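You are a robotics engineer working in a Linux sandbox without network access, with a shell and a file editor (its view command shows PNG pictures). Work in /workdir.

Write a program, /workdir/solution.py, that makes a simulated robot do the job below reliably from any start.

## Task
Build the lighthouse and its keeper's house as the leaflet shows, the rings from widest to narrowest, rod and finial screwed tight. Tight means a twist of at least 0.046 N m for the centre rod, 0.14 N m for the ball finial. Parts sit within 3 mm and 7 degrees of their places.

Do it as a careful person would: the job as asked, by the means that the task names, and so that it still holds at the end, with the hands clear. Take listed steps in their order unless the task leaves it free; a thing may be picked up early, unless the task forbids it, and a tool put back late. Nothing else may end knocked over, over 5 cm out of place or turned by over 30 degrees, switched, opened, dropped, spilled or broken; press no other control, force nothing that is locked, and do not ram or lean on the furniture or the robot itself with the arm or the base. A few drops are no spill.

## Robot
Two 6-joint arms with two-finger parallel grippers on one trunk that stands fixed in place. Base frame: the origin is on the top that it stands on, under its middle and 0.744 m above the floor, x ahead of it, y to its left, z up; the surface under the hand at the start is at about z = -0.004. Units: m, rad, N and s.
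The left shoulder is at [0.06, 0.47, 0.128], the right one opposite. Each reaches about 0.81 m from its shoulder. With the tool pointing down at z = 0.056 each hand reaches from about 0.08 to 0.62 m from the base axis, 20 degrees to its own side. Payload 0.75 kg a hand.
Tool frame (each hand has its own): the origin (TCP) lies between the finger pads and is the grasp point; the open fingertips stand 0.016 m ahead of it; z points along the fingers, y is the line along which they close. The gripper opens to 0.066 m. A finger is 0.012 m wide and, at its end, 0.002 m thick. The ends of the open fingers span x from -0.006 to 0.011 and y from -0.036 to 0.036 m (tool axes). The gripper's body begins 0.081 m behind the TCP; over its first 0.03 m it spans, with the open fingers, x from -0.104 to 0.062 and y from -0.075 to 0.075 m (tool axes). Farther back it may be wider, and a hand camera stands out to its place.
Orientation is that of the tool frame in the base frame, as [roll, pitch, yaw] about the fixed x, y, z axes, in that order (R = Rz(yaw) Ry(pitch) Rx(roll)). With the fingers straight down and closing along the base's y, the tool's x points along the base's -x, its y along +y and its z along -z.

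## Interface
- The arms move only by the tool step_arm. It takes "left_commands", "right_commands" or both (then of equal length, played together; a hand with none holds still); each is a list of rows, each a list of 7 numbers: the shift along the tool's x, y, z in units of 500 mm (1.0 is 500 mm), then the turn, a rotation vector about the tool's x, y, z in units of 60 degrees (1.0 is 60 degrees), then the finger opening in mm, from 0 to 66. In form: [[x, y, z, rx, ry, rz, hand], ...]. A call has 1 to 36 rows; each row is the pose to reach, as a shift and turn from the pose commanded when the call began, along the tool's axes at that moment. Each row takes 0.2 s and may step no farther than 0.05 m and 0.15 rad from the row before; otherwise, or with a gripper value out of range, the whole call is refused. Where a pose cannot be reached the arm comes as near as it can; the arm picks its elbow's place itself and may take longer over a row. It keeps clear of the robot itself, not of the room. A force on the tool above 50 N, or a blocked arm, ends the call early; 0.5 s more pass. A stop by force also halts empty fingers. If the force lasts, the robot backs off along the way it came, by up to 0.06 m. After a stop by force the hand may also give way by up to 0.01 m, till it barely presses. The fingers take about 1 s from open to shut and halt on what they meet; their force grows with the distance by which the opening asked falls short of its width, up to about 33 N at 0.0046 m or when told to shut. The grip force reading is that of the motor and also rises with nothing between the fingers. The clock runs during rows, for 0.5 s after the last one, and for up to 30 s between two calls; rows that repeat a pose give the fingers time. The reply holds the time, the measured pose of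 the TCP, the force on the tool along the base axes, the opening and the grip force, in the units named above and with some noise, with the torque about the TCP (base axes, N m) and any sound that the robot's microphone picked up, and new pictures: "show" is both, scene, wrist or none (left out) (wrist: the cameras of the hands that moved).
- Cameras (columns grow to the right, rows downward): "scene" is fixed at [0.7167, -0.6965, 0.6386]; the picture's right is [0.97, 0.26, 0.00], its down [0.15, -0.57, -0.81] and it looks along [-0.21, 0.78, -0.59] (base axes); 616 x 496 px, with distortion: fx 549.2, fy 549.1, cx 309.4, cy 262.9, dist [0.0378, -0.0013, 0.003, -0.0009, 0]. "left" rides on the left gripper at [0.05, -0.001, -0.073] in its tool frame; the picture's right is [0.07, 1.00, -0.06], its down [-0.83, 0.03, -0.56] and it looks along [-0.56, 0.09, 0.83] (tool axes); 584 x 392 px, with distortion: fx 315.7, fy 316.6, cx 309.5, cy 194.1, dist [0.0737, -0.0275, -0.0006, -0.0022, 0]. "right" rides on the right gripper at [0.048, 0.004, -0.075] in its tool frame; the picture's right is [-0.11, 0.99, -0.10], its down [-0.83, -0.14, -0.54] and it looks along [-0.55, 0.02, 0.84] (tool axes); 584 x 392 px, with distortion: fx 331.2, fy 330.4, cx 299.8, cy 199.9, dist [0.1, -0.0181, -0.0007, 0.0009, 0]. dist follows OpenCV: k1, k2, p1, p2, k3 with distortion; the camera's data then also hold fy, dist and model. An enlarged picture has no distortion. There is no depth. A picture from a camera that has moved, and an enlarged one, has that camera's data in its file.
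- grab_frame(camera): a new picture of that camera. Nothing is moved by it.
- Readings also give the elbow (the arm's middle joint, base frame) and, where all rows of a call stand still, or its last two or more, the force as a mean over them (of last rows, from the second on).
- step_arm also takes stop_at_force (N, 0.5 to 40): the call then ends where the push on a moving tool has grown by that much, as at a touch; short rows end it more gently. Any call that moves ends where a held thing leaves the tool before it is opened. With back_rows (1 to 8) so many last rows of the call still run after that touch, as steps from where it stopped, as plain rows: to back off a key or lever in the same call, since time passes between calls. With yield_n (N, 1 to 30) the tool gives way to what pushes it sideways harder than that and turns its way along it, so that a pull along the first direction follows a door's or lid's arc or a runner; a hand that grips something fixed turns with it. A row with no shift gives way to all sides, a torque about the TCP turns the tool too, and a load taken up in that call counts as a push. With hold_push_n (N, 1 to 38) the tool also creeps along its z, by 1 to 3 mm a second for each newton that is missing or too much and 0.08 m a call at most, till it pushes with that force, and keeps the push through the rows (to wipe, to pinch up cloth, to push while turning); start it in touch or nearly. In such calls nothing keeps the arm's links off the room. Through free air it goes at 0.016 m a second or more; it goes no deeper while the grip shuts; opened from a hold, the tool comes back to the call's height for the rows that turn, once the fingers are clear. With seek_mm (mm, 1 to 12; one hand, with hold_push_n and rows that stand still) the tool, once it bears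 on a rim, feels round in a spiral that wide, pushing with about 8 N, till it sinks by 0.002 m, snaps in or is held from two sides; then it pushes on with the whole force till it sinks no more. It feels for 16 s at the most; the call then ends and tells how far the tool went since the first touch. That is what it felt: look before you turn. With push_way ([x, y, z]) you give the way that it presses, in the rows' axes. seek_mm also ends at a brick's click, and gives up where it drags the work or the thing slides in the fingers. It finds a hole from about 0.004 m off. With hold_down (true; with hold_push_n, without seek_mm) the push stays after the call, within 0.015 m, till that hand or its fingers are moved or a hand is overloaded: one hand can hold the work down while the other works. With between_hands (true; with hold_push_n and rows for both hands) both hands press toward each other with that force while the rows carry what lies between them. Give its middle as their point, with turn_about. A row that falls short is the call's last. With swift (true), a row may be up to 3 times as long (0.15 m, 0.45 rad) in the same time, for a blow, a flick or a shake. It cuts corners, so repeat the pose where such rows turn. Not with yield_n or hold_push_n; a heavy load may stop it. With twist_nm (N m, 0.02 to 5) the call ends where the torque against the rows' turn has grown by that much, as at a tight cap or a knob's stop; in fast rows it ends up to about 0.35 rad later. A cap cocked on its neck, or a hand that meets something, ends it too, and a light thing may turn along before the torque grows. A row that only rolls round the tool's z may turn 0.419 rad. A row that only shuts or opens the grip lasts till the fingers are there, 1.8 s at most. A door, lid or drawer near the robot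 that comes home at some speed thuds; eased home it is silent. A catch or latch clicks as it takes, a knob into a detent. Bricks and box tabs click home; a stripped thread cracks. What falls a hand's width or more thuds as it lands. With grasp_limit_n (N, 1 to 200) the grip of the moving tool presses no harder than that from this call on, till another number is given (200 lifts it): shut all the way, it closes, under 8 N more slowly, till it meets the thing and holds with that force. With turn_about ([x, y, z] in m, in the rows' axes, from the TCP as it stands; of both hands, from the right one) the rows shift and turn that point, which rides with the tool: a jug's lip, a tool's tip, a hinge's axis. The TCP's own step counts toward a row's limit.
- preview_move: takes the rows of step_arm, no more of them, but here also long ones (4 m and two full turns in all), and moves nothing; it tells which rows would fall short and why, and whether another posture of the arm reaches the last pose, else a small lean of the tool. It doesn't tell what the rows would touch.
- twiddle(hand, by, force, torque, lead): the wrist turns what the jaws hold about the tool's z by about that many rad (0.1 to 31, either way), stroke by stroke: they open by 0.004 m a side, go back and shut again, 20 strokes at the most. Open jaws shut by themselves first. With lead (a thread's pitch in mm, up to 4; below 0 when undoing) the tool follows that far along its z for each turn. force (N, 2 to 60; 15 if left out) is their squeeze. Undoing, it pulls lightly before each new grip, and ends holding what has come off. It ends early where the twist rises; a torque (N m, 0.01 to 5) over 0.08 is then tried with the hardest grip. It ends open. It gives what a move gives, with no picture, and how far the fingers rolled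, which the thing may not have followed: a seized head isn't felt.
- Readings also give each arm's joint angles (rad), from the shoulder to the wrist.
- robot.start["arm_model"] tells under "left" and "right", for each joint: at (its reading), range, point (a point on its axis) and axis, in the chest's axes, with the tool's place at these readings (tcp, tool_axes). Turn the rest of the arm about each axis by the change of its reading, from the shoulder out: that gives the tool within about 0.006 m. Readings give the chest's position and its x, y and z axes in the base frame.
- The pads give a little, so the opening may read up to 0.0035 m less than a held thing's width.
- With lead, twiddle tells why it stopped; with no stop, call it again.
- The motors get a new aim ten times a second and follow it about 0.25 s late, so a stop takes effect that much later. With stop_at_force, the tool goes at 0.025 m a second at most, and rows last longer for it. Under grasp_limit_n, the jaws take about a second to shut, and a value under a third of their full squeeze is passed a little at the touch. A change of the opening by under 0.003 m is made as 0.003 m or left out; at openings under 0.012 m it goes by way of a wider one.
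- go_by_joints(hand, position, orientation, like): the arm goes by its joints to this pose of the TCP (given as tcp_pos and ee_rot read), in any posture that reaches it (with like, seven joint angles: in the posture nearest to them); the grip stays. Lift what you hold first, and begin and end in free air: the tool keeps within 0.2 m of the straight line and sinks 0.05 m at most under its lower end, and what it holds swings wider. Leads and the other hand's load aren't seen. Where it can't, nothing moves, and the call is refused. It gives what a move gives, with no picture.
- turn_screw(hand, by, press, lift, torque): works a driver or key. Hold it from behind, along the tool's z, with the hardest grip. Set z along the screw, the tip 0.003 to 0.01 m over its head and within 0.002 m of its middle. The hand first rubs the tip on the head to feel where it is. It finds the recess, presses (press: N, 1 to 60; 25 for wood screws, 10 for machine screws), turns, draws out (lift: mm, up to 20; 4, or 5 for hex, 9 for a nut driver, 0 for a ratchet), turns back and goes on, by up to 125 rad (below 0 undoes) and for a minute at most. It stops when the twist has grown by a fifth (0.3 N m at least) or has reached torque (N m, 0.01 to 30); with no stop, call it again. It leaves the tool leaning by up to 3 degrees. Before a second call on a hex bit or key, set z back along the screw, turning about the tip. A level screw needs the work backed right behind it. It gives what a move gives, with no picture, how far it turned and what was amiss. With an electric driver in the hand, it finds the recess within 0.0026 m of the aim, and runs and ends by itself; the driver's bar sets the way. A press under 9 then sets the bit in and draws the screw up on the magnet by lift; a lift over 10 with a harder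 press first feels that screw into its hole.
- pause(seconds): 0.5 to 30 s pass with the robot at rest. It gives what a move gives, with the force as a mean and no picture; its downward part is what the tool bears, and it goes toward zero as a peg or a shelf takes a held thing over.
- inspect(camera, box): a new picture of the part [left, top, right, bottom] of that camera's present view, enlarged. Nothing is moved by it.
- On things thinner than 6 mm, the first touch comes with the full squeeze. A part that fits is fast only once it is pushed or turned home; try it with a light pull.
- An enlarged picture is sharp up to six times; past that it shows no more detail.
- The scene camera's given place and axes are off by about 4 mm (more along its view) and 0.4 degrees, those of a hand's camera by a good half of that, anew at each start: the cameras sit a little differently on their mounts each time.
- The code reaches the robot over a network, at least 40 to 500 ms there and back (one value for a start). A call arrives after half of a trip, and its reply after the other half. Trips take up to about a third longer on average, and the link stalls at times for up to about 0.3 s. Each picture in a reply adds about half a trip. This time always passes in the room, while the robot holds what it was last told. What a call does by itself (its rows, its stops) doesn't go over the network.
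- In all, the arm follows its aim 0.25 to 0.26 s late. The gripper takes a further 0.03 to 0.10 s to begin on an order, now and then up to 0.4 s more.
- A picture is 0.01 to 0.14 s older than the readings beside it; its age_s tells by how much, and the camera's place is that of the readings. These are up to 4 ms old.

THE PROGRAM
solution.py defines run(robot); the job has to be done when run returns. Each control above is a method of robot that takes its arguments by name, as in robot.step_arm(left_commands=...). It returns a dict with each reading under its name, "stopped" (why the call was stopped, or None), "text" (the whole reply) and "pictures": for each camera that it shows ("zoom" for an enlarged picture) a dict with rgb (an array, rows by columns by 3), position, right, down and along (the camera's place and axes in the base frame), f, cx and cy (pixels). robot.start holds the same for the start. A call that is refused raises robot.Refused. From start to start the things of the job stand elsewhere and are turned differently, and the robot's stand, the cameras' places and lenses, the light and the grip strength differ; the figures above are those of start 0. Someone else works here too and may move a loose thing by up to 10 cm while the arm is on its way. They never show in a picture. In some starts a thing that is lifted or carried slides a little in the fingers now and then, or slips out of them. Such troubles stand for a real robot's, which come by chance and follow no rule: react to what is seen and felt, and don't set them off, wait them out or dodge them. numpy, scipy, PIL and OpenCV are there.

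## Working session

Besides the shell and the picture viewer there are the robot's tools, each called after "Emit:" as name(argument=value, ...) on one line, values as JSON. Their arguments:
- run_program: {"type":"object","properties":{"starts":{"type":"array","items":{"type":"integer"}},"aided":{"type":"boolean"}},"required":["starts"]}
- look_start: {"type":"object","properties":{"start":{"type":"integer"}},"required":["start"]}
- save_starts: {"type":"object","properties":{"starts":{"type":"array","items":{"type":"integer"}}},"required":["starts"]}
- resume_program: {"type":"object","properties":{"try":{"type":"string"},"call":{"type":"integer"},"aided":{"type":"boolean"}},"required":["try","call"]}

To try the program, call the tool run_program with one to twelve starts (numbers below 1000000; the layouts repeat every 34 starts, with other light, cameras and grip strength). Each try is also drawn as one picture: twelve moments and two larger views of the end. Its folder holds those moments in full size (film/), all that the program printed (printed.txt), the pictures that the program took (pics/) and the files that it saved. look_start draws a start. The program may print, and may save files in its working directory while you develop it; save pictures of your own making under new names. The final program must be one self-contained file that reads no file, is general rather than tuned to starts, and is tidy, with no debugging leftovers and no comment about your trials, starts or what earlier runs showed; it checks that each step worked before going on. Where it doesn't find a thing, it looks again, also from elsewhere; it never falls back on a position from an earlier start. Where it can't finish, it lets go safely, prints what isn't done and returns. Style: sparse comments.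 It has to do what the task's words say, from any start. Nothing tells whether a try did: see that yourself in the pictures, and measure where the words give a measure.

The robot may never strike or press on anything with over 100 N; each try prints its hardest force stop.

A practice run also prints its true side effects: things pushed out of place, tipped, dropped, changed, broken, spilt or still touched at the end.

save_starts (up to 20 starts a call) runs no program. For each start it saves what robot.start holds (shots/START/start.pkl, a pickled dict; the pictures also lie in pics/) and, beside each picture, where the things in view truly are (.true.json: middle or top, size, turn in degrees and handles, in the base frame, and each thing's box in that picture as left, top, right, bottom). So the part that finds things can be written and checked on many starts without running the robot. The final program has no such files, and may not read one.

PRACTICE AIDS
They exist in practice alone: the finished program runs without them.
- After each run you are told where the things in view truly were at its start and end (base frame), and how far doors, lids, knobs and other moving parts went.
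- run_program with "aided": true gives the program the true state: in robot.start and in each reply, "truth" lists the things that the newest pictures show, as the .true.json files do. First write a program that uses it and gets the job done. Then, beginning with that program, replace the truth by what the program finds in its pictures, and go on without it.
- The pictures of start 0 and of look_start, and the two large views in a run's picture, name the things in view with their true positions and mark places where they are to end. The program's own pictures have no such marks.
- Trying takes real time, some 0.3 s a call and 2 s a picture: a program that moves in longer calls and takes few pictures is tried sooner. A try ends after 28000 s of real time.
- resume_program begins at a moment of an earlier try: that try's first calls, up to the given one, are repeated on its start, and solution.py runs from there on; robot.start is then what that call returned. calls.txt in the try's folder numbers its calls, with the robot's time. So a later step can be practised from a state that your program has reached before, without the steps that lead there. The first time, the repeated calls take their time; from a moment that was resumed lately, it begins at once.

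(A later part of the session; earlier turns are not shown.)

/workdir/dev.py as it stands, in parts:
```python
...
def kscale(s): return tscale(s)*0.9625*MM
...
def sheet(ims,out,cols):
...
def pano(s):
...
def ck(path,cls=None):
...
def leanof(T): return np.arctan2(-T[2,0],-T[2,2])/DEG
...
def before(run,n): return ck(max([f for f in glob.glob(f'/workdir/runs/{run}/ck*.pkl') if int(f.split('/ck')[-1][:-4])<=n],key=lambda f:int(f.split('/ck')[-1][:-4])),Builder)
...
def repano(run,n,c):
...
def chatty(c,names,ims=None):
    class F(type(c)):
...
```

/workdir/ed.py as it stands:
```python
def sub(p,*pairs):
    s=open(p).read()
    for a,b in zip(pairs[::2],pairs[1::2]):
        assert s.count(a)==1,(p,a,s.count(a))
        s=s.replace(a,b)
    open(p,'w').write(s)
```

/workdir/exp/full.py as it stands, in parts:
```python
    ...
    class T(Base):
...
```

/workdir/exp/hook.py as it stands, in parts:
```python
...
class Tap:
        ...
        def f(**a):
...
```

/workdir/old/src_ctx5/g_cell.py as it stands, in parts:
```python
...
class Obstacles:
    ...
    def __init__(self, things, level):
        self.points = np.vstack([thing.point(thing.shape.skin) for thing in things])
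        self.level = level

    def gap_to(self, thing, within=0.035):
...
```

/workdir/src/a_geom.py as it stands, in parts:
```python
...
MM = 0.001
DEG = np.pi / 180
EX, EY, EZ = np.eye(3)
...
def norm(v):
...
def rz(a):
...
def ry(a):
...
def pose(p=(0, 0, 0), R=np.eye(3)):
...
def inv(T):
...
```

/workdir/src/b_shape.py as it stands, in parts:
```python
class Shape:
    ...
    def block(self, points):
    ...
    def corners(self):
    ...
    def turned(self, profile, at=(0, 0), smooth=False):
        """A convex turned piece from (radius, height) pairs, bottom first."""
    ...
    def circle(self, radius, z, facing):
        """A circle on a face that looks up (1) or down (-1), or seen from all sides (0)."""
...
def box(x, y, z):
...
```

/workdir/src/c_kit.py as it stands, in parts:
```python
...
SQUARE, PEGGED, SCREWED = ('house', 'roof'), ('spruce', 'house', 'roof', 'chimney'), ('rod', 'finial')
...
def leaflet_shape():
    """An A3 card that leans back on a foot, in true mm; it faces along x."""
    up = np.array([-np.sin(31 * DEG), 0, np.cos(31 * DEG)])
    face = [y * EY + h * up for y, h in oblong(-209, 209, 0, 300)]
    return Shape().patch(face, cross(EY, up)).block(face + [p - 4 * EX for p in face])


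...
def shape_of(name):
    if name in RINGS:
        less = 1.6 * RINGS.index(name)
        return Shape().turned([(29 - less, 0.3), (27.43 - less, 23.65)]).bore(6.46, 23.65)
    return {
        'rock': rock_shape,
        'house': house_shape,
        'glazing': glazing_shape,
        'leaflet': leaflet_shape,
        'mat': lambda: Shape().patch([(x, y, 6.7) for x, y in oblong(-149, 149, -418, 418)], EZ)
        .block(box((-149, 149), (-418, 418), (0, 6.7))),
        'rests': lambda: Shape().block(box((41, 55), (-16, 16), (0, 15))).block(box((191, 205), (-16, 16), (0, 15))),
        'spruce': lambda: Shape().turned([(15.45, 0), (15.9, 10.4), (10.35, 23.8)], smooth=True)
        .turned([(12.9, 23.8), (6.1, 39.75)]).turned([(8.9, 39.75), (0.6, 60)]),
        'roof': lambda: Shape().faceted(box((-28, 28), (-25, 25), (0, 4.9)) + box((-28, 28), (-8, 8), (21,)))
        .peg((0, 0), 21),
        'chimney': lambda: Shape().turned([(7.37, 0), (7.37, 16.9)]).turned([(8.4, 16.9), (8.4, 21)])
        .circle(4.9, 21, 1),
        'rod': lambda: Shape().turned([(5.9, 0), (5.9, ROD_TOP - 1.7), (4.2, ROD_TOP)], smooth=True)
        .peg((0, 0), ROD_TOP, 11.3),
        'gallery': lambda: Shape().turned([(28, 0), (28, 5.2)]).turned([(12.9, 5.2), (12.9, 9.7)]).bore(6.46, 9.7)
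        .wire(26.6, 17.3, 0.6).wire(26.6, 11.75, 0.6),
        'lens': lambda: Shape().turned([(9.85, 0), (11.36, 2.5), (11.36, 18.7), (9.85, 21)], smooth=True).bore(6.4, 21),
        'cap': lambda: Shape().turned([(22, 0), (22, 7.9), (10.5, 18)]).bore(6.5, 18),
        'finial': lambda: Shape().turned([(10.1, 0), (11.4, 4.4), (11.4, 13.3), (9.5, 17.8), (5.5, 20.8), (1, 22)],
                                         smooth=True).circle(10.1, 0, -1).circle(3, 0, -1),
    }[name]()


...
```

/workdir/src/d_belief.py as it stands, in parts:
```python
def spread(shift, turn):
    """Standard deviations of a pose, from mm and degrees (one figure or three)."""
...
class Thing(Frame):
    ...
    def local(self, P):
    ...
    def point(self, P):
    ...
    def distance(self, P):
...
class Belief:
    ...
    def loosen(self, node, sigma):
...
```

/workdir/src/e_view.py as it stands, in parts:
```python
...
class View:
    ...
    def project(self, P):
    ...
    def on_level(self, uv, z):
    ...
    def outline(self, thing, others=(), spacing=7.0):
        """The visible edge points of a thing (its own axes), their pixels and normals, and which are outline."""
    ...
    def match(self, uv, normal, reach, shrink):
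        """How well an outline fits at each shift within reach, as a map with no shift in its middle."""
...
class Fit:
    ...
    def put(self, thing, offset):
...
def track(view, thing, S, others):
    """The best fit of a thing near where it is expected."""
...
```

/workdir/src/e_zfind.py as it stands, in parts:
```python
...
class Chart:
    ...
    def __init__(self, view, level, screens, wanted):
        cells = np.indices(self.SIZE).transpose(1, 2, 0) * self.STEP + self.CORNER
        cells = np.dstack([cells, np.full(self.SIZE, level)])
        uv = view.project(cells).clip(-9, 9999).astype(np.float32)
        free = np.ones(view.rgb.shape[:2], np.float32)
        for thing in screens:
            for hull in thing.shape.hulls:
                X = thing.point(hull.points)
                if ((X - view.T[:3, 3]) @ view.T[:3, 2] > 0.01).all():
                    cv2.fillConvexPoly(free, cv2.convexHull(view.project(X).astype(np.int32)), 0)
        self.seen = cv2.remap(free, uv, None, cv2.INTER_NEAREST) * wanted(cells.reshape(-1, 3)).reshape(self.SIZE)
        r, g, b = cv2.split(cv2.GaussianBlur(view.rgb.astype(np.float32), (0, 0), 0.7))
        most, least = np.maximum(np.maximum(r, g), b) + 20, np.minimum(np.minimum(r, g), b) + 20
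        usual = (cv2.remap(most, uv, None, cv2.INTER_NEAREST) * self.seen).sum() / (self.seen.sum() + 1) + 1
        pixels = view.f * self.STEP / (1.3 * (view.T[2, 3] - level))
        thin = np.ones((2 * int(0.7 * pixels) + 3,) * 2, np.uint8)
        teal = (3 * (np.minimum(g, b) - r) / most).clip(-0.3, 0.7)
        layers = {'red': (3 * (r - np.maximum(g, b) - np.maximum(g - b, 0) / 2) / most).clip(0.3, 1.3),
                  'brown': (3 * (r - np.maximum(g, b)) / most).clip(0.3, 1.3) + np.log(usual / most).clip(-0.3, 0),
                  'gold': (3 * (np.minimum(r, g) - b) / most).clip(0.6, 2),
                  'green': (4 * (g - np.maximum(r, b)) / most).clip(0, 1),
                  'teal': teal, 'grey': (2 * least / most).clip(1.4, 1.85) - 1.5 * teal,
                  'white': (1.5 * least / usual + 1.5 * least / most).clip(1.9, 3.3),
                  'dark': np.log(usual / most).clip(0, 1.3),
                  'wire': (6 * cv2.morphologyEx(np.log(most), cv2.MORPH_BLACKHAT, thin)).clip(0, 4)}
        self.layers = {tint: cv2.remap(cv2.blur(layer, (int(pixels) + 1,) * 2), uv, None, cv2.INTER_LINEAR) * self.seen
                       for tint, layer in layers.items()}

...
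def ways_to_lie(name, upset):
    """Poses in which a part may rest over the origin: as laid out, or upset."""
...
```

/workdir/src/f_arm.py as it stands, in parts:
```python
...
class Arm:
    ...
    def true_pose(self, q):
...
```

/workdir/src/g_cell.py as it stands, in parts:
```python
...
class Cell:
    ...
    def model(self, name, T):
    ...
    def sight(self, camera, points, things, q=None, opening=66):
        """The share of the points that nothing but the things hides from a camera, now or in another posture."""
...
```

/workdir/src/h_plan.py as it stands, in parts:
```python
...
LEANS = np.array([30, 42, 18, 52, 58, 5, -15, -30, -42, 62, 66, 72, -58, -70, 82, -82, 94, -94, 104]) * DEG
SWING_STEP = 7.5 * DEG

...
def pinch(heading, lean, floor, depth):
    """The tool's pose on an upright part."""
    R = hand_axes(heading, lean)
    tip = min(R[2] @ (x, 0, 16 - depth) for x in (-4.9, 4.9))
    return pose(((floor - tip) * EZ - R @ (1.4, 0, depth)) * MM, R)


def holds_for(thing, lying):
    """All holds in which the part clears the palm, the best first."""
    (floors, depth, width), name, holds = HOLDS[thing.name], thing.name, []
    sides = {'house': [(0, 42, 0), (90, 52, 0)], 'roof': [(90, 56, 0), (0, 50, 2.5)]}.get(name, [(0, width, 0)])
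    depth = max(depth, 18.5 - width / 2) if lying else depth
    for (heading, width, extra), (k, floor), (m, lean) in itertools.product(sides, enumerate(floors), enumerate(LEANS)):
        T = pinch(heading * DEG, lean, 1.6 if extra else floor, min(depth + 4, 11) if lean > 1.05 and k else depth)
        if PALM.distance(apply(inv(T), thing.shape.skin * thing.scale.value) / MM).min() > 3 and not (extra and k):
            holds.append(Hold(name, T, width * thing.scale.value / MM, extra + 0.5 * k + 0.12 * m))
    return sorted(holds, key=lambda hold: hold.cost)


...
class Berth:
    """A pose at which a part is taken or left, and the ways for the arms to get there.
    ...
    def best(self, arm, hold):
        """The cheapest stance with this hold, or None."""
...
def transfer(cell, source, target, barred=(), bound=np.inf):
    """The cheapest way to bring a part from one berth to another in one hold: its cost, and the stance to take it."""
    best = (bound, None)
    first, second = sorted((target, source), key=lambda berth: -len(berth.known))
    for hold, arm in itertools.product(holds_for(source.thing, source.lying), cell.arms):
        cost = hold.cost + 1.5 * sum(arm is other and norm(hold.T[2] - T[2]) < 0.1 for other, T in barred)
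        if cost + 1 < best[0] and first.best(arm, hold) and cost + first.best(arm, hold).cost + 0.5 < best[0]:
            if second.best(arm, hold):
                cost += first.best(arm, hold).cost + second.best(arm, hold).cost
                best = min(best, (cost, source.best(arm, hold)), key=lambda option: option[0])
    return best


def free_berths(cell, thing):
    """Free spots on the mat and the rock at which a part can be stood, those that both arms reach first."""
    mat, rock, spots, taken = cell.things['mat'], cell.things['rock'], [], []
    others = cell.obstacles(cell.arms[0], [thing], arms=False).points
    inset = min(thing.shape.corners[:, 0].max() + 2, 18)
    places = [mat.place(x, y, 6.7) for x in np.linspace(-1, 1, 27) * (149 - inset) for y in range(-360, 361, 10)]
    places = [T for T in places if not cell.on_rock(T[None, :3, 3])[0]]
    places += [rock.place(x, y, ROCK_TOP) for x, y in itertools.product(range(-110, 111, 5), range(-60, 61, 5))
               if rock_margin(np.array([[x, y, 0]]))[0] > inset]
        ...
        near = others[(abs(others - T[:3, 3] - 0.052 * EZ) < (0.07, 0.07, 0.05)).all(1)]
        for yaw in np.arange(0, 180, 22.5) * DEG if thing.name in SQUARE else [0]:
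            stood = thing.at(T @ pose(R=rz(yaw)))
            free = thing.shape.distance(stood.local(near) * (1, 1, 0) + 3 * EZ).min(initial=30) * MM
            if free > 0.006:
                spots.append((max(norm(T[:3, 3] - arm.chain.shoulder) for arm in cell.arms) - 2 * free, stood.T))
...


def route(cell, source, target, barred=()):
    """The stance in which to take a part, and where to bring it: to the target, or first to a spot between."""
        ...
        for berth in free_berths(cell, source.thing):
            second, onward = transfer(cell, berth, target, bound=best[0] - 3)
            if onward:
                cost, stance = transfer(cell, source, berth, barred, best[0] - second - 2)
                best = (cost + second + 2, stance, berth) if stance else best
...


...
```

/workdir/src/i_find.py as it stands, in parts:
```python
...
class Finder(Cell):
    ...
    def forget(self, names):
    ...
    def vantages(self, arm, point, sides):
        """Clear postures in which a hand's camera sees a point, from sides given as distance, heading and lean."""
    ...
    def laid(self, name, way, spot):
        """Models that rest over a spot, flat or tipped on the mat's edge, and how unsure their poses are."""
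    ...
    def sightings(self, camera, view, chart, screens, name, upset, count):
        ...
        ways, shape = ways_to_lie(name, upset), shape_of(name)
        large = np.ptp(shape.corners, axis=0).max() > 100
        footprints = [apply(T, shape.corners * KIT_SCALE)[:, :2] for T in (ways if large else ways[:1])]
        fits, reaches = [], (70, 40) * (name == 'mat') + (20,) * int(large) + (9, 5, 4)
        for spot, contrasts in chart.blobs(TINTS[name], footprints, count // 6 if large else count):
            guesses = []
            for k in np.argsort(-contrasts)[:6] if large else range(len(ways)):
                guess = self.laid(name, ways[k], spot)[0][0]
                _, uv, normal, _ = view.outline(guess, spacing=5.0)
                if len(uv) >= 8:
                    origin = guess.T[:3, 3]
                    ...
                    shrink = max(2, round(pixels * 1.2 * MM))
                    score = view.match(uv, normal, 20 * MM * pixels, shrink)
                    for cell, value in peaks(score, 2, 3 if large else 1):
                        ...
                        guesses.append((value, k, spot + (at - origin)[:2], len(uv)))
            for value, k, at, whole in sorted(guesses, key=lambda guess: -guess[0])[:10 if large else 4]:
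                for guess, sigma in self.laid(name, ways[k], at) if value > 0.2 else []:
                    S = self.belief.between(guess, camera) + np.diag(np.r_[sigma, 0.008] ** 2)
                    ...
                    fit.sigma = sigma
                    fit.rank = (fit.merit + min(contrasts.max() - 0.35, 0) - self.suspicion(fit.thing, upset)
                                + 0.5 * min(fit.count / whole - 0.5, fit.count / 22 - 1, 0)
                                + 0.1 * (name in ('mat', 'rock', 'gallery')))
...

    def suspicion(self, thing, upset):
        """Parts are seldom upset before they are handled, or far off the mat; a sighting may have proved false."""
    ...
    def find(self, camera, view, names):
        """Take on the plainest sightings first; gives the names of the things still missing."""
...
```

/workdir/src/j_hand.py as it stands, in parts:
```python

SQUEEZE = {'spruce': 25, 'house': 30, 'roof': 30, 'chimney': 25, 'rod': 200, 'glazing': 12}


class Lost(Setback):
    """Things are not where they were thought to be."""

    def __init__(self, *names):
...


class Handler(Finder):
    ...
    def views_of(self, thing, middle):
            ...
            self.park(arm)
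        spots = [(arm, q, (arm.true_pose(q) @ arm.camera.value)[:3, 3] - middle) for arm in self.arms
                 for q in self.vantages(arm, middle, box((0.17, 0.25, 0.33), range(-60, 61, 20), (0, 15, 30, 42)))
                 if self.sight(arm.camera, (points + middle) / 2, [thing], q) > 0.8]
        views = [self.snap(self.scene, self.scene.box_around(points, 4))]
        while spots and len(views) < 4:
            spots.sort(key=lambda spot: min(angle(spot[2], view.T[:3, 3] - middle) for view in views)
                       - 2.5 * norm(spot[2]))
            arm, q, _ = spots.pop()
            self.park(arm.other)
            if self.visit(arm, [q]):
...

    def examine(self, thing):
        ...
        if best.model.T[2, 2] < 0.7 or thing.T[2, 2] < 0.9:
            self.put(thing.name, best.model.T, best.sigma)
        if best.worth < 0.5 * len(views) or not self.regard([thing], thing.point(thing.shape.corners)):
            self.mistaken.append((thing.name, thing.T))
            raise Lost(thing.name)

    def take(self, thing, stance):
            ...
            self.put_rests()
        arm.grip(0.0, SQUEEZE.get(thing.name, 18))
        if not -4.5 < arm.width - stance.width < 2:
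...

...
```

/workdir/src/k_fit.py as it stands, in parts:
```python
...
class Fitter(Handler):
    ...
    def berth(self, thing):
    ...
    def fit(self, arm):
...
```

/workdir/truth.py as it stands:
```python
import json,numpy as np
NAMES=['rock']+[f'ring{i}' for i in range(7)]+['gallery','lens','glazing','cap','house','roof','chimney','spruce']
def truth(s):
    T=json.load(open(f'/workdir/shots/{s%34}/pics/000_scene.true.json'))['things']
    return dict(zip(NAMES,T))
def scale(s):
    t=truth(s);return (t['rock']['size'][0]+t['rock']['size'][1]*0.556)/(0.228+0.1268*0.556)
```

```bash
cd /workdir && python3 - <<'E'
import ed
ed.sub('src/h_plan.py',
"SWING_STEP = 7.5","FLIPS = np.array([135, -135, 122, -122, 148, -148]) * DEG\nSWING_STEP = 7.5",
"tip = min(R[2] @ (x, 0, 16 - depth) for x in (-4.9, 4.9))","tip = min(0, *(R[2] @ (x, 0, 16 - depth) for x in (-4.9, 4.9)))",
"""    for (heading, width, extra), (k, floor), (m, lean) in itertools.product(sides, enumerate(floors), enumerate(LEANS)):
""","""    leans = FLIPS if thing.T[2, 2] < -0.5 else LEANS
    for (heading, width, extra), (k, floor), (m, lean) in itertools.product(sides, enumerate(floors), enumerate(leans)):
""",
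"holds_for(source.thing, source.lying), cell.arms)","holds_for(source.thing, source.lying or target.lying), cell.arms)",
'''    """Free spots on the mat and the rock at which a part can be stood, those that both arms reach first."""
    mat, rock, spots, taken = cell.things['mat'], cell.things['rock'], [], []
''','''    """Free spots on the mat and the rock, those that both arms reach first; a part on its head is laid on its side."""
    mat, rock, spots, taken = cell.things['mat'], cell.things['rock'], [], []
    ways = [pose(R=rz(yaw)) for yaw in np.arange(0, 180 if thing.name in SQUARE else 1, 22.5) * DEG]
    if thing.T[2, 2] < -0.5:
        ways = [T for T in ways_to_lie(thing.name, True) if abs(T[2, 2]) < 0.1][::3]
''',
'''        for yaw in np.arange(0, 180, 22.5) * DEG if thing.name in SQUARE else [0]:
            stood = thing.at(T @ pose(R=rz(yaw)))
            free = thing.shape.distance(stood.local(near) * (1, 1, 0) + 3 * EZ).min(initial=30) * MM
''','''        for way in ways:
            stood = thing.at(T @ way)
            free = stood.distance(near * (1, 1, 0) + (stood.T[2, 3] + 3 * MM) * EZ).min(initial=0.03)
''',
'''            second, onward = transfer(cell, berth, target, bound=best[0] - 3)
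            if onward:
''','''            # Righting an upset part is worth it even where it takes two more moves to go on.
            second = transfer(cell, berth, target, bound=min(best[0] - 3, np.inf if source.T[2, 2] > 0.7 else 9))[0]
            if second < best[0] - 3:
''')
ed.sub('src/j_hand.py',
"SQUEEZE = {'spruce': 25, 'house': 30, 'roof': 30, 'chimney': 25, 'rod': 200, 'glazing': 12}",
"SQUEEZE = {'house': 30, 'roof': 30, 'rod': 200, 'gallery': 18, 'lens': 18, 'glazing': 12, 'cap': 18, 'finial': 18}",
"SQUEEZE.get(thing.name, 18)","SQUEEZE.get(thing.name, 25)",
'''        spots = [(arm, q, (arm.true_pose(q) @ arm.camera.value)[:3, 3] - middle) for arm in self.arms
                 for q in self.vantages(arm, middle, box((0.17, 0.25, 0.33), range(-60, 61, 20), (0, 15, 30, 42)))
                 if self.sight(arm.camera, (points + middle) / 2, [thing], q) > 0.8]
''','''        spots = [(arm, q, (arm.true_pose(q) @ arm.camera.value)[:3, 3] - middle, seen) for arm in self.arms
                 for q in self.vantages(arm, middle, box((0.17, 0.25, 0.33), range(-60, 61, 20), (0, 15, 30, 42)))
                 for seen in [self.sight(arm.camera, (points + middle) / 2, [thing], q)] if seen > 0.4]
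''',
'''                       - 2.5 * norm(spot[2]))
            arm, q, _ = spots.pop()
''','''                       - 2.5 * norm(spot[2]) + 2 * min(spot[3], 0.85))
            arm, q = spots.pop()[:2]
''',
'''            self.put(thing.name, best.model.T, best.sigma)
''','''            self.put(thing.name, best.model.T, best.sigma)
        if thing.name in self.handled and best.worth < 0.8 * len(views):
            self.belief.loosen(thing, PERCHED)
''',
"\n\nclass Lost","PERCHED = spread(10, (6, 6, 0))\n\n\nclass Lost")
ed.sub('src/e_zfind.py',"""        cells = np.indices(self.SIZE)""","""        self.level = level
        cells = np.indices(self.SIZE)""")
ed.sub('src/i_find.py',
"""        large = np.ptp(shape.corners, axis=0).max() > 100
""","""        size = np.ptp(shape.corners, axis=0).max()
        large = size > 100
""",
"""            guesses = []
            for k in np.argsort(-contrasts)[:6]""","""            guesses = []
            if not large:
                height = self.laid(name, ways[0], spot)[0][0].point(shape.corners)[:, 2].mean()
                spot = view.on_level(view.project(np.r_[spot, chart.level]), min(height, chart.level))[:2]
            for k in np.argsort(-contrasts)[:6]""",
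"view.match(uv, normal, 20 * MM * pixels, shrink)","view.match(uv, normal, min(0.4 * size, 20) * MM * pixels, shrink)",
"""            for value, k, at, whole in sorted(guesses, key=lambda guess: -guess[0])[:10 if large else 4]:
""","""            guesses.sort(key=lambda guess: -guess[0])
            for value, k, at, whole in guesses[:10 if large or len(fits) < 40 else 4]:
""")
E
cat > t19.py <<'E'
from dev import *
ims=[]
for n in (45,56,274,306):
    c=chatty(before('031_start158',max(n,130)),['chimney'],ims);c.forget(['chimney'])
    v,cam=repano('031_start158',n,c);t0=time.time()
    print(n,c.find(cam,v,['chimney']),time.time()-t0)
c=ck('031_start168/ck590.pkl',Builder)
t=c.things['ring 1']
for p in ((.528,-.039,.049),(.56,.2,.024),(.45,-.3,.024)):
  c.put('ring 1',pose(p,t.T[:3,:3] if p[2]>.04 else ry(np.pi)),spread(1,1));tg=c.berth(t)
  for k in range(3):
    t0=time.time();src=Berth(c,t,t.T);st,b=route(c,src,tg);print(st.arm.side,leanof(st.grasp),b.T[:3,3],b.T[:3,2],b is tg,transfer(c,src,b)[0],time.time()-t0)
    if b is tg: break
    c.put('ring 1',b.T,spread(1,1))
E
./py t19.py
```

```text
   chimney False 12 [385. 391.  14.] rank 0.46 merit 0.46 n32 [-0.19  0.05  0.98]
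   chimney False 30 [385. 391.  14.] rank 0.46 merit 0.46 n32 [-0.19  0.05  0.98]
   chimney True 30 [388. 387.   6.] rank 0.66 merit 0.68 n35 [ 0.07 -1.    0.01]
   chimney True 30 [449. 291.  11.] rank 0.44 merit 0.72 n22 [ 0.49  0.87 -0.03]
45 [] 1.415952444076538
   chimney False 30 [ 270. -165.   12.] rank 0.43 merit 0.57 n36 [ 0.02 -0.04  1.  ]
   chimney True 30 [ 274. -165.    6.] rank 0.64 merit 0.84 n39 [ 0.99 -0.12  0.  ]
56 [] 1.340864658355713
   chimney True 30 [389. 396.   7.] rank 0.61 merit 0.63 n45 [-0.2   0.98 -0.04]
   chimney True 30 [736. -70.   7.] rank 0.53 merit 0.70 n39 [-0.21 -0.98 -0.  ]
   chimney True 30 [ 723. -101.    6.] rank 0.53 merit 0.66 n39 [ 0.04 -0.02 -1.  ]
274 ['chimney'] 2.8553314208984375
   chimney False 12 [384. 389.  16.] rank 0.43 merit 0.43 n38 [ 0.03 -0.02  1.  ]
   chimney False 30 [384. 389.  16.] rank 0.43 merit 0.43 n38 [ 0.03 -0.02  1.  ]
   chimney True 30 [388. 396.   7.] rank 0.65 merit 0.67 n31 [-0.06  1.    0.  ]
   chimney True 30 [731. 290.   6.] rank 0.42 merit 0.66 n14 [ 0.05 -1.   -0.02]
306 [] 1.2712950706481934
left 121.99999999999999 [0.4  0.11 0.04] [-0.19 -0.98 -0.  ] False 5.235876989997805 8.630682229995728
right 58.000000000000014 [ 0.45 -0.    0.03] [ 0. -0.  1.] True 2.561878333239607 4.5904974937438965
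left -135.0 [0.48 0.04 0.05] [-0.07 -1.   -0.  ] False 1.6322404145771596 9.612895250320435
left 104.00000000000001 [ 0.45 -0.    0.03] [ 0. -0.  1.] True 7.047982983212204 22.514927625656128
right -135.0 [ 0.4  -0.02  0.05] [ 0.75  0.66 -0.  ] False 1.8889793317496948 15.120492458343506
left 94.00000000000001 [ 0.45 -0.    0.03] [ 0. -0.  1.] True 4.127661579291839 10.898027658462524
```

```bash
cd /workdir && cat > t19.py <<'E'
from dev import *
ims=[]
for n in (45,274,306):
    c=before('031_start158',max(n,130));c.forget(['chimney'])
    view,cam=repano('031_start158',n,c);F=[]
    for way in ways_to_lie('chimney',True):
        for m,sg in c.laid('chimney',way,np.array([.388,.394])):
            F.append(track(view,m,np.diag(np.r_[sg,.01]**2),[]))
    F.sort(key=lambda f:-f.merit)
    for x in F[:3]:
        print(n,round(x.merit,2),x.count,x.thing.T[:3,2])
        p=x.thing.point(x.thing.shape.corners.mean(0));u=(view.project(p).astype(int)-36).clip(0)
        im=cv2.resize(view.rgb[u[1]:u[1]+72,u[0]:u[0]+72],None,fx=4,fy=4,interpolation=cv2.INTER_CUBIC)
        for p in view.outline(x.thing,[],2)[1]: cv2.circle(im,tuple(((p-u)*4).astype(int).tolist()),1,(0,255,0),-1)
        ims.append(im)
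print(c.scale.value/kscale(22),c.truth['chimney'])
sheet(ims,'v/m.png',3)
E
./py t19.py; grep -E 'chimney' runs/030_start124/log.txt | head -12 | cut -c1-120; sed -n 39,118p src/b_shape.py
```

```text
45 0.69 35 [-0.04  1.   -0.  ]
45 0.69 49 [-0.08  1.    0.06]
45 0.68 30 [-0.06  1.   -0.  ]
274 0.58 41 [-0.21  0.98 -0.05]
274 0.58 43 [-0.24  0.97 -0.04]
274 0.57 48 [-0.05  1.    0.04]
306 0.67 31 [-0.06  1.    0.  ]
306 0.66 35 [ 0.08 -1.    0.01]
306 0.62 32 [-0.07  1.    0.01]
1.0042193381386442 {'name': 'chimney', 'centre': [0.387, 0.393, 0.005], 'size': [0.016, 0.016, 0.021], 'yaw': -176.0, 'tilt': 87, 'foot_top_z': [-0.004, 0.014]}
   17r chimney  sh0.96 n28 su3 d[-1.5 -0.6 -1.3  0.  -0.   0.1] err[-10.4   4.1  -0. ] tilt 89.2/87
#272 t330 r555 STEP chimney
   285s chimney  sh0.90 n76 su1 d[ 0.2 -0.4 -1.1  2.3 -0.  -0.7] err[-10.2   1.    2. ] tilt 87.7/87
   286l chimney  sh0.97 n191 su1 d[-0.1 -0.3 -1.9 -0.3  0.  -0.2] err[-10.8   0.7   1. ] tilt 88.0/87
#286 t379 r602 examined chimney tilt 89 -> 88
   288l chimney  sh0.94 n192 su4 d[-2.5  3.1 -1.7  1.   0.2  0.4] err[-12.5   1.3   1. ] tilt 87.7/87
   290l chimney  sh0.88 n285 su1 d[0.4 0.5 0.3 0.3 0.  0.1] err[-12.6   1.4   1.2] tilt 87.6/87
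   292l chimney  sh0.94 n298 su1 d[0.2 0.2 0.  0.2 0.  0. ] err[-12.6   1.4   1.2] tilt 87.6/87
   294l chimney  sh0.94 n311 su0 d[ 0.  -0.   0.   0.1 -0.  -0. ] err[-12.6   1.4   1.2] tilt 87.5/87
   298l chimney  sh0.90 n235 su1 d[-0.4 -0.1  0.1  0.2  0.1 -1.2] err[-12.4   2.1   0.9] tilt 87.3/87
   301l chimney  sh0.89 n249 su0 d[-0.  -0.2  0.  -0.3  0.2 -0. ] err[-11.2   4.7   2.5] tilt 0.3/1
   303r chimney  sh0.91 n58 su2 d[ 0.7 -0.4 -1.6  0.8  0.5  0. ] err[-10.5   4.2   1.1] tilt 0.6/1
    def turned(self, profile, at=(0, 0), smooth=False):
        """A convex turned piece from (radius, height) pairs, bottom first."""
        p = np.array(profile, float)
        step = np.diff(np.vstack([[0, p[0, 1]], p, [0, p[-1, 1]]]), axis=0)
        normal = unit(np.c_[step[:, 1], -step[:, 0]])
        self.rims += [(*at, *p[k], *normal[k], *normal[k + 1], smooth) for k in range(len(p))]
        self.flanks += [(*at, *p[k], *p[k + 1]) for k in range(len(p) - 1)]
        a = np.arange(16) * np.pi / 8
        return self.block([(at[0] + r * np.cos(t), at[1] + r * np.sin(t), z) for r, z in p for t in a])

    def peg(self, at, z, height=8.0, radius=2.8):
        return self.turned([(radius, z), (radius, z + height - 0.9), (radius - 0.9, z + height)], at, True)

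    def circle(self, radius, z, facing):
        """A circle on a face that looks up (1) or down (-1), or seen from all sides (0)."""
        self.rims.append((0, 0, radius, z, 0, facing or 1, 0, facing or -1, False))
        return self

    def wire(self, radius, z, half):
        self.wires.append((radius, z, half))
        return self

    def bore(self, radius, top):
        return self.circle(radius, top, 1).circle(radius, 0, -1)

    def faceted(self, points, smooth=False):
        points = np.array(points, float)
        hull = ConvexHull(points)
        for k, corners in enumerate(hull.simplices):
            for m, other in enumerate(hull.neighbors[k]):
                a, b = hull.equations[k, :3], hull.equations[other, :3]
                if other > k and a @ b < 0.99:
                    self.lines.append((*points[np.delete(corners, m)], a, b, smooth))
        return self.block(points)

    def patch(self, points, normal):
        points = np.array(points, float)
        self.lines += [(a, b, normal, normal, False) for a, b in zip(points, np.roll(points, 1, 0))]
        return self

    def edges(self, eye, spacing):
        """Points and tangents of the edges that face the eye, and whether each is an outline."""
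        out = []
        for x, y, r, z, ar, az, br, bz, smooth in self.rims:
            n = int(np.clip(2 * np.pi * r / spacing, 10, 90))
            a = (np.arange(n) + 0.5) * 2 * np.pi / n
            radial = np.c_[np.cos(a), np.sin(a), np.zeros(n)]
            P = radial * r + (x, y, z)
            sight = unit(eye - P)
            across = (sight * radial).sum(1)
            first, second = across * ar + sight[:, 2] * az > 0, across * br + sight[:, 2] * bz > 0
            keep = (first ^ second) if smooth else (first | second)
            out.append((P[keep], cross(EZ, radial[keep]), (first ^ second)[keep]))
        for r, z, half in self.wires:
            n = int(np.clip(np.pi * r / spacing, 10, 60))
            a = (np.arange(n) + 0.5) * 2 * np.pi / n
            P, t = np.c_[r * np.cos(a), r * np.sin(a), np.full(n, z)], np.c_[-np.sin(a), np.cos(a), np.zeros(n)]
            out += [(P + side * unit(cross(t, eye - P)), t, np.zeros(n, bool)) for side in (half, -half)]
        for x, y, r0, z0, r1, z1 in self.flanks:
            e = eye - (x, y, z0)
            c = (r0 + (r1 - r0) / (z1 - z0) * e[2]) / max(np.hypot(e[0], e[1]), 1e-6)
            if abs(c) < 1:
                for a in np.arctan2(e[1], e[0]) + np.arccos(c) * np.array([1, -1]):
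                    radial = np.array([np.cos(a), np.sin(a), 0])
                    out.append(along(radial * r0 + (x, y, z0), radial * r1 + (x, y, z1), spacing, True))
        for A, B, a, b, smooth in self.lines:
            first, second = (eye - A) @ a > 0, (eye - A) @ b > 0
            if first != second or (first and not smooth):
                out.append(along(A, B, spacing, first != second))
        return [np.concatenate(part) for part in zip(*out)]

    def hides(self, eye, P, grow):
        """Which of the points lie behind this shape, seen from the eye."""
        normals = self.planes[..., :3]
        start = (normals @ eye + self.planes[..., 3] - grow)[..., None]
        rate = normals @ (P - eye).T
        t = -start / np.where(np.abs(rate) < 1e-9, 1e-9, rate)
        enter, leave = np.where(rate < 0, t, 0).max(0), np.where(rate >= 0, t, 1).min(0)
        return (enter.clip(0) < leave.clip(None, 1)).any(0)
```

View /workdir/v/m.png

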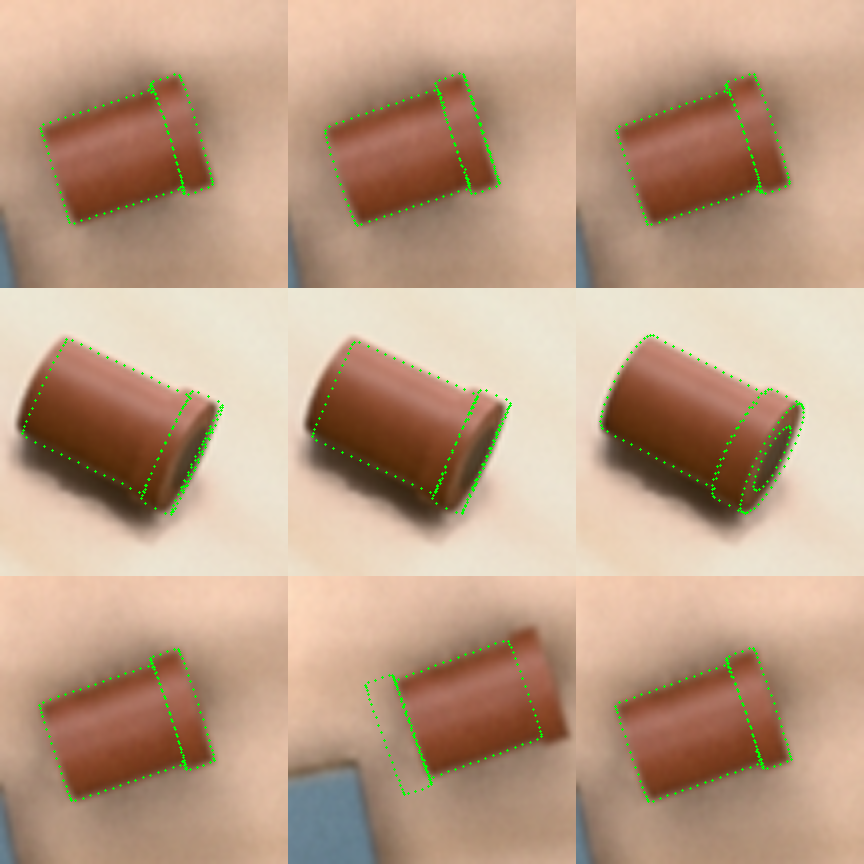

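```bash
cd /workdir && python3 - <<'E'
import ed
ed.sub('src/c_kit.py',"turned([(7.37, 0), (7.37, 16.9)])","turned([(7.37, 0), (7.37, 19)])",
".block(face + [p - 4 * EX for p in face])",".block(face + box((-120,), (-209, 209), (0,)))")
ed.sub('src/i_find.py',
"""                    fit.rank = (fit.merit + min(contrasts.max() - 0.35, 0) - self.suspicion(fit.thing, upset)
""","""                    fit.rank = (fit.merit - self.suspicion(fit.thing, upset)
                                + np.interp(contrasts.max(), (0, 0.35, 0.9), (-0.35, 0, 0.1 * (name == 'chimney')))
""")
E
grep -n 'def box' -A4 src/*.py; cat > t19.py <<'E'
from dev import *
ims=[]
for n in (45,56,274,306):
    c=chatty(before('031_start158',max(n,130)),['chimney'],ims);c.forget(['chimney'])
    v,cam=repano('031_start158',n,c);t0=time.time()
    print(n,c.find(cam,v,['chimney']),time.time()-t0)
print(len(shape_of('leaflet').skin))
E
./py t19.py; cat exp/e21.py; grep -n 'def visit' -A22 src/i_find.py
```

```text
src/b_shape.py:128:def box(x, y, z):
src/b_shape.py-129-    return list(itertools.product(x, y, z))
--
src/e_view.py:21:    def box_around(self, P, margin):
src/e_view.py-22-        uv = self.pixels(P).clip(0, self.size)
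src/e_view.py-23-        half = self.size / 2 * np.clip(((np.ptp(uv, axis=0) + 2 * margin) / self.size).max(), 1 / 6, 1)
src/e_view.py-24-        middle = ((uv.min(0) + uv.max(0)) / 2).clip(half, self.size - half)
src/e_view.py-25-        return [int(round(v)) for v in (*(middle - half), *(middle + half))]
   chimney False 12 [385. 391.  16.] rank 0.48 merit 0.43 n34 [-0.21  0.09  0.97]
   chimney False 30 [385. 391.  16.] rank 0.48 merit 0.43 n34 [-0.21  0.09  0.97]
   chimney True 30 [388. 398.   6.] rank 0.79 merit 0.78 n28 [-0.06  1.   -0.  ]
45 [] 1.886348009109497
   chimney False 30 [ 270. -165.   13.] rank 0.42 merit 0.56 n36 [ 0.02 -0.05  1.  ]
   chimney True 30 [ 274. -169.    7.] rank 0.65 merit 0.85 n35 [ 1.   -0.1  -0.01]
56 [] 1.8148915767669678
   chimney False 12 [407. 401.  13.] rank 0.48 merit 0.38 n43 [0.01 0.03 1.  ]
   chimney False 30 [407. 401.  13.] rank 0.48 merit 0.38 n43 [0.01 0.03 1.  ]
   chimney True 30 [389. 397.   7.] rank 0.78 merit 0.70 n37 [-0.21  0.98 -0.04]
   chimney True 30 [ 723. -101.    5.] rank 0.60 merit 0.70 n34 [ 0.04 -0.02 -1.  ]
   chimney True 30 [736. -70.   7.] rank 0.57 merit 0.72 n34 [-0.21 -0.98 -0.01]
274 [] 3.8887739181518555
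   chimney False 12 [385. 397.  13.] rank 0.45 merit 0.39 n38 [-0.02  0.03  1.  ]
   chimney False 30 [385. 397.  13.] rank 0.45 merit 0.39 n38 [-0.02  0.03  1.  ]
   chimney True 30 [388. 397.   7.] rank 0.78 merit 0.77 n28 [-0.06  1.   -0.  ]
306 [] 1.6895809173583984
697
def run(robot):
    c=resumed(robot,traced(Builder))
    try:
        for a in c.arms: a.jump(a.q-[0,.35,0,0,0,0])
        for a in c.arms: a.jump(c.parked(a))
        c.locate('spruce')
        for a in c.arms[::-1]: c.calibrate(a)
        c.save()
        for n in SMALL:
            try: c.examine(c.things[n])
            except Setback as e: c.note(e)
        r=c.things['rock']
        for n,t in c.things.items(): log('AT',n,c.err(t),'%.0f'%(angle(t.T[:3,2],EZ)/DEG))
    except Exception: log(traceback.format_exc())
    c.save();c.finish()
63:    def visit(self, arm, postures):
64-        """Open a hand and bring it to the first of the postures that it can get to; tells whether there was one."""
65-        for q in itertools.islice(postures, 4):
66-            opening, arm.opening = arm.opening, 66.0
67-            try:
68-                self.travel(arm, q)
69-                return True
70-            except Blocked:
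71-                arm.opening = opening
72-        return False
73-
74-    def study_all(self, camera, view, things):
75-        """Learn from those of the things that are in plain view; gives the names of any that are not there."""
76-        gone = []
77-        for thing in things:
78-            points = thing.point(thing.shape.corners)
79-            if thing.name in ('rock', *SEATS) and self.sight(camera, points, [thing]) > 0.9:
80-                if view.inside(view.project(points)).all() and not self.study(camera, view, thing):
81-                    gone.append(thing.name)
82-        return gone
83-
84-    def find_leaflet(self, camera, view):
85-        view.T, mat = camera.T, self.things['mat']
```

```bash
cd /workdir && cat > t19.py <<'E'
from dev import *
ims=[]
for n in (56,40,13):
    c=before('031_start158',max(n,130))
    v,cam=repano('031_start158',n,c);im=v.rgb.copy()
    for nm in('leaflet','mat'):
      for u in v.outline(c.things[nm],[],6)[1]: cv2.circle(im,(int(u[0]),int(u[1])),2,(255,0,255),-1)
    ims.append(cv2.resize(im,None,fx=.6,fy=.6,interpolation=cv2.INTER_AREA) if n!=13 else im[100:800,850:1600])
lf=c.things['leaflet'];print(lf.T,lf.local(np.array([.274,-.169,.007])))
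sheet(ims,'v/m.png',3)
E
./py t19.py
```

```text
[[ 0.99  0.13 -0.    0.29]
 [-0.13  0.99 -0.01 -0.  ]
 [ 0.    0.01  1.   -0.  ]
 [ 0.    0.    0.    1.  ]] [   3.26 -166.68   10.75]
```

View /workdir/v/m.png

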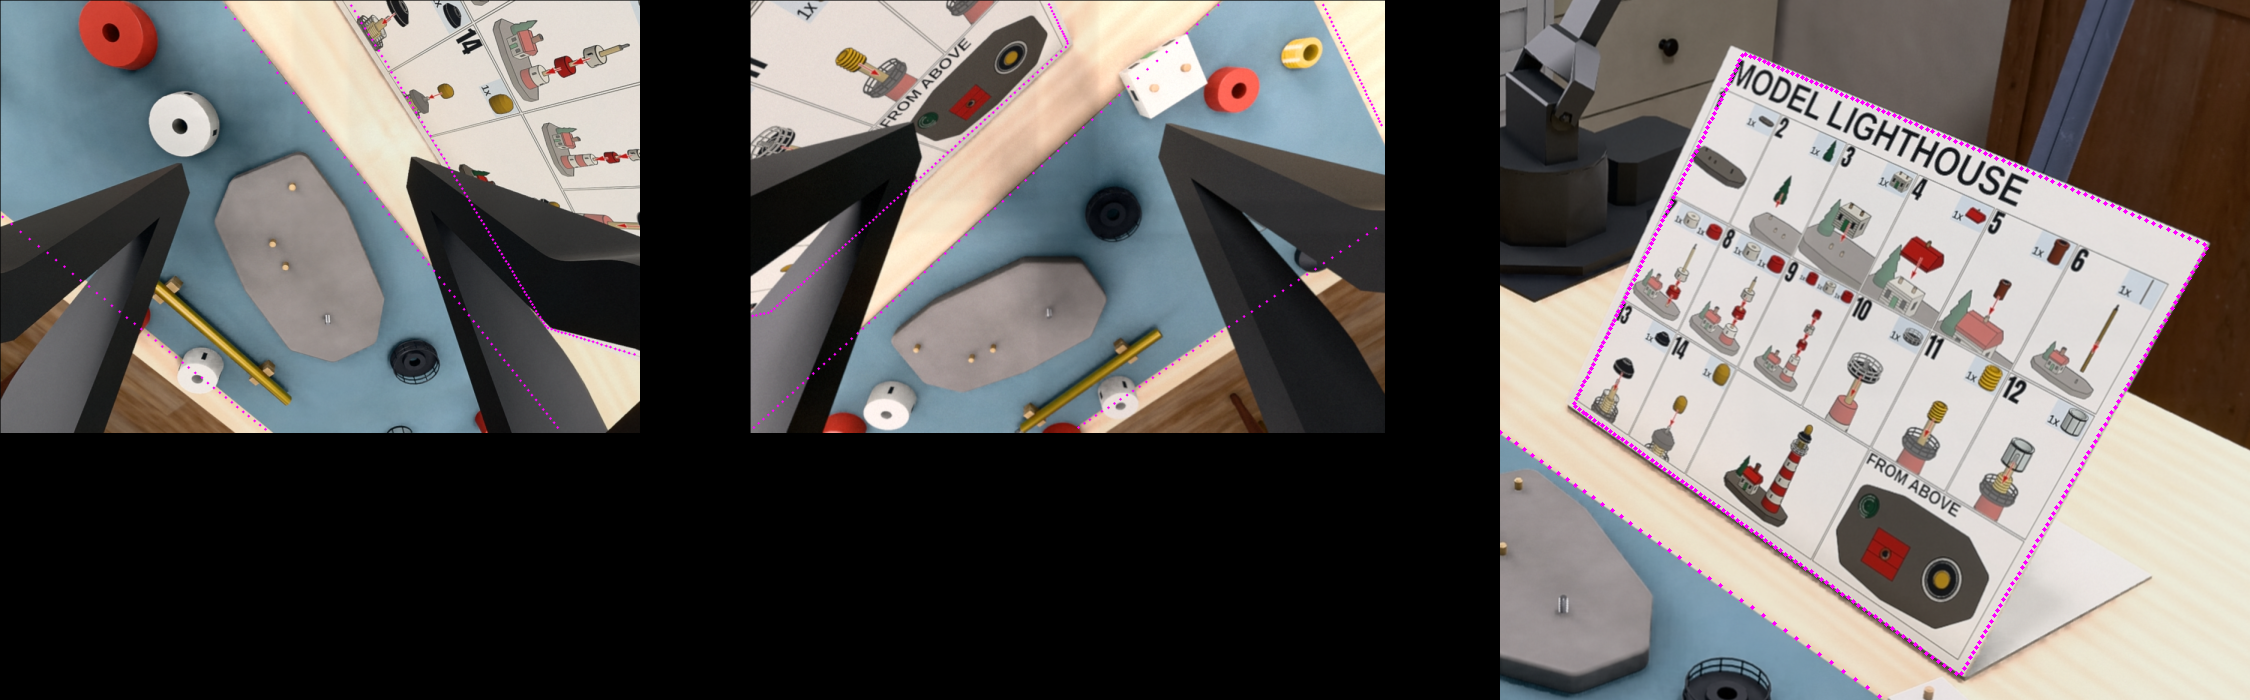

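```bash
cd /workdir && cat > t19.py <<'E'
from dev import *
for d in sorted(glob.glob('runs/03[01]_*')):
    r=d[5:];c=before(r,260);v,_=pano(int(r.split('start')[1]));v.T=c.scene.T
    lf=c.things['leaflet'];S=np.diag(np.r_[spread((12,12,1),(.3,1,2)),0.03]**2)
    F=[]
    for k in(.97,1,1.03):
        m=lf.at(lf.T);m.scale.value*=k;F.append(track(v,m,S,[]))
    f=max(F,key=lambda f:f.merit)
    print(r,'kit %.3f leaf %.3f merit %.2f'%(c.scale.value/MM,f.thing.scale.value/MM,f.merit),(inv(c.table.T)@f.thing.T)[2]/(DEG,DEG,1,MM),np.linalg.norm(f.thing.point(lf.shape.corners[2:4])-lf.point(lf.shape.corners[2:4]),axis=1)/MM)
E
./py t19.py; sed -n 88,128p src/d_belief.py
```

```text
030_start122 kit 0.945 leaf 1.000 merit 0.97 [ 0.09 -1.19  1.    0.02] [2.01 2.16]
030_start123 kit 0.972 leaf 1.004 merit 0.98 [-1.01 -0.27  1.   -0.1 ] [2.45 2.23]
030_start124 kit 0.998 leaf 1.004 merit 0.97 [-0.71  0.55  1.   -0.03] [2.98 7.69]
030_start125 kit 0.969 leaf 1.009 merit 0.98 [-1.07  0.03  1.   -0.07] [4.98 4.76]
030_start126 kit 1.012 leaf 1.017 merit 0.96 [-0.31 -0.37  1.    0.24] [16.52 19.72]
030_start127 kit 0.972 leaf 1.008 merit 0.93 [-0.85  0.55  1.    0.05] [7.22 4.19]
030_start128 kit 0.991 leaf 1.007 merit 0.85 [ 0.11  1.35  1.   -0.03] [1.16 4.22]
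030_start129 kit 0.986 leaf 1.007 merit 0.98 [ 0.19  1.09  1.   -0.  ] [4.48 1.59]
030_start130 kit 0.931 leaf 1.008 merit 0.91 [-0.77  0.62  1.   -0.01] [11.1   6.41]
030_start131 kit 0.968 leaf 1.007 merit 0.95 [ 0.43  0.79  1.   -0.07] [2.82 2.64]
030_start132 kit 0.999 leaf 1.006 merit 0.97 [-0.07  1.19  1.   -0.04] [2.09 1.79]
030_start133 kit 0.976 leaf 1.008 merit 1.00 [-0.77 -0.3   1.    0.01] [4.93 4.83]
031_start145 kit 1.000 leaf 1.006 merit 0.99 [-0.82  0.48  1.    0.04] [6.5  3.97]
031_start156 kit 0.948 leaf 1.003 merit 0.94 [-0.62 -0.91  1.    0.04] [8.84 8.05]
031_start158 kit 0.992 leaf 1.005 merit 0.96 [ 0.16  0.64  1.   -0.04] [1.8  2.29]
031_start159 kit 0.973 leaf 1.006 merit 0.96 [ 0.55 -0.97  1.   -0.05] [2.23 4.11]
031_start160 kit 1.007 leaf 1.008 merit 0.99 [-0.99 -0.3   1.   -0.03] [4.81 3.42]
031_start161 kit 0.973 leaf 1.008 merit 0.97 [-0.94 -0.12  1.    0.03] [4.05 2.13]
031_start162 kit 0.987 leaf 1.007 merit 1.00 [-1.22 -0.35  1.   -0.07] [4.91 2.57]
031_start164 kit 0.930 leaf 1.005 merit 0.98 [-0.29  1.02  1.    0.02] [6.46 5.02]
031_start165 kit 0.969 leaf 1.010 merit 0.98 [-0.81 -0.22  1.   -0.1 ] [3.91 2.46]
031_start167 kit 0.977 leaf 1.012 merit 0.96 [-1.16  0.21  1.   -0.02] [5.88 6.75]
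031_start168 kit 0.986 leaf 1.006 merit 0.97 [-1.1  -0.05  1.   -0.01] [4.78 3.62]
031_start169 kit 0.993 leaf 1.010 merit 0.99 [-0.71 -0.03  1.    0.01] [5.7  3.56]
    def fade(self, span, keep, sigma):
        self.cov[span, :] *= keep
        self.cov[:, span] *= keep
        self.cov[span, span] += np.diag(np.square(sigma)) * (1 - keep ** 2)

    def loosen(self, node, sigma):
        self.cov[node.span, node.span] += np.diag(np.square(sigma))

    def hang(self, frame, parent, sigma, T=None):
        """Let a frame ride on another parent from now on."""
        frame.value, frame.parent = inv(parent.T) @ (frame.T if T is None else T), parent
        self.doubt(frame, sigma)

    def slopes(self, thing, other):
        n = len(self.cov)
        A = np.zeros((7, n))
        A[:6] = thing.slopes(n) - carried(thing.T[:3, 3] - other.T[:3, 3]) @ other.slopes(n)
        if thing.scale.span is not None:
            A[6, thing.scale.span] = 1
        return A

    def between(self, thing, other):
        """The covariance of a thing's pose and size as seen from another frame."""
        A = self.slopes(thing, other)
        return A @ self.cov @ A.T + np.diag(self.FLOOR ** 2)

    def learn(self, thing, camera, found, info):
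        """Take in a fit: the pose and size that a camera found, and the information behind them."""
        A = self.slopes(thing, camera)
        shared = self.cov @ A.T
        S = A @ shared + np.diag(self.FLOOR ** 2)
        wanted, gain = inv(camera.T) @ found.T, shared @ np.linalg.inv(S)
        slack = np.zeros(7)
        for _ in range(3):
            rest = np.r_[gap(thing.T, camera.T @ wanted), np.log(found.scale.value / thing.scale.value)] - slack
            step = gain @ rest
            slack += rest - A @ step
            for node in self.nodes:
                node.move(step[node.span])
        self.cov -= shared @ np.linalg.solve(np.eye(7) + info @ S, info) @ shared.T
        self.cov = (self.cov + self.cov.T) / 2
```

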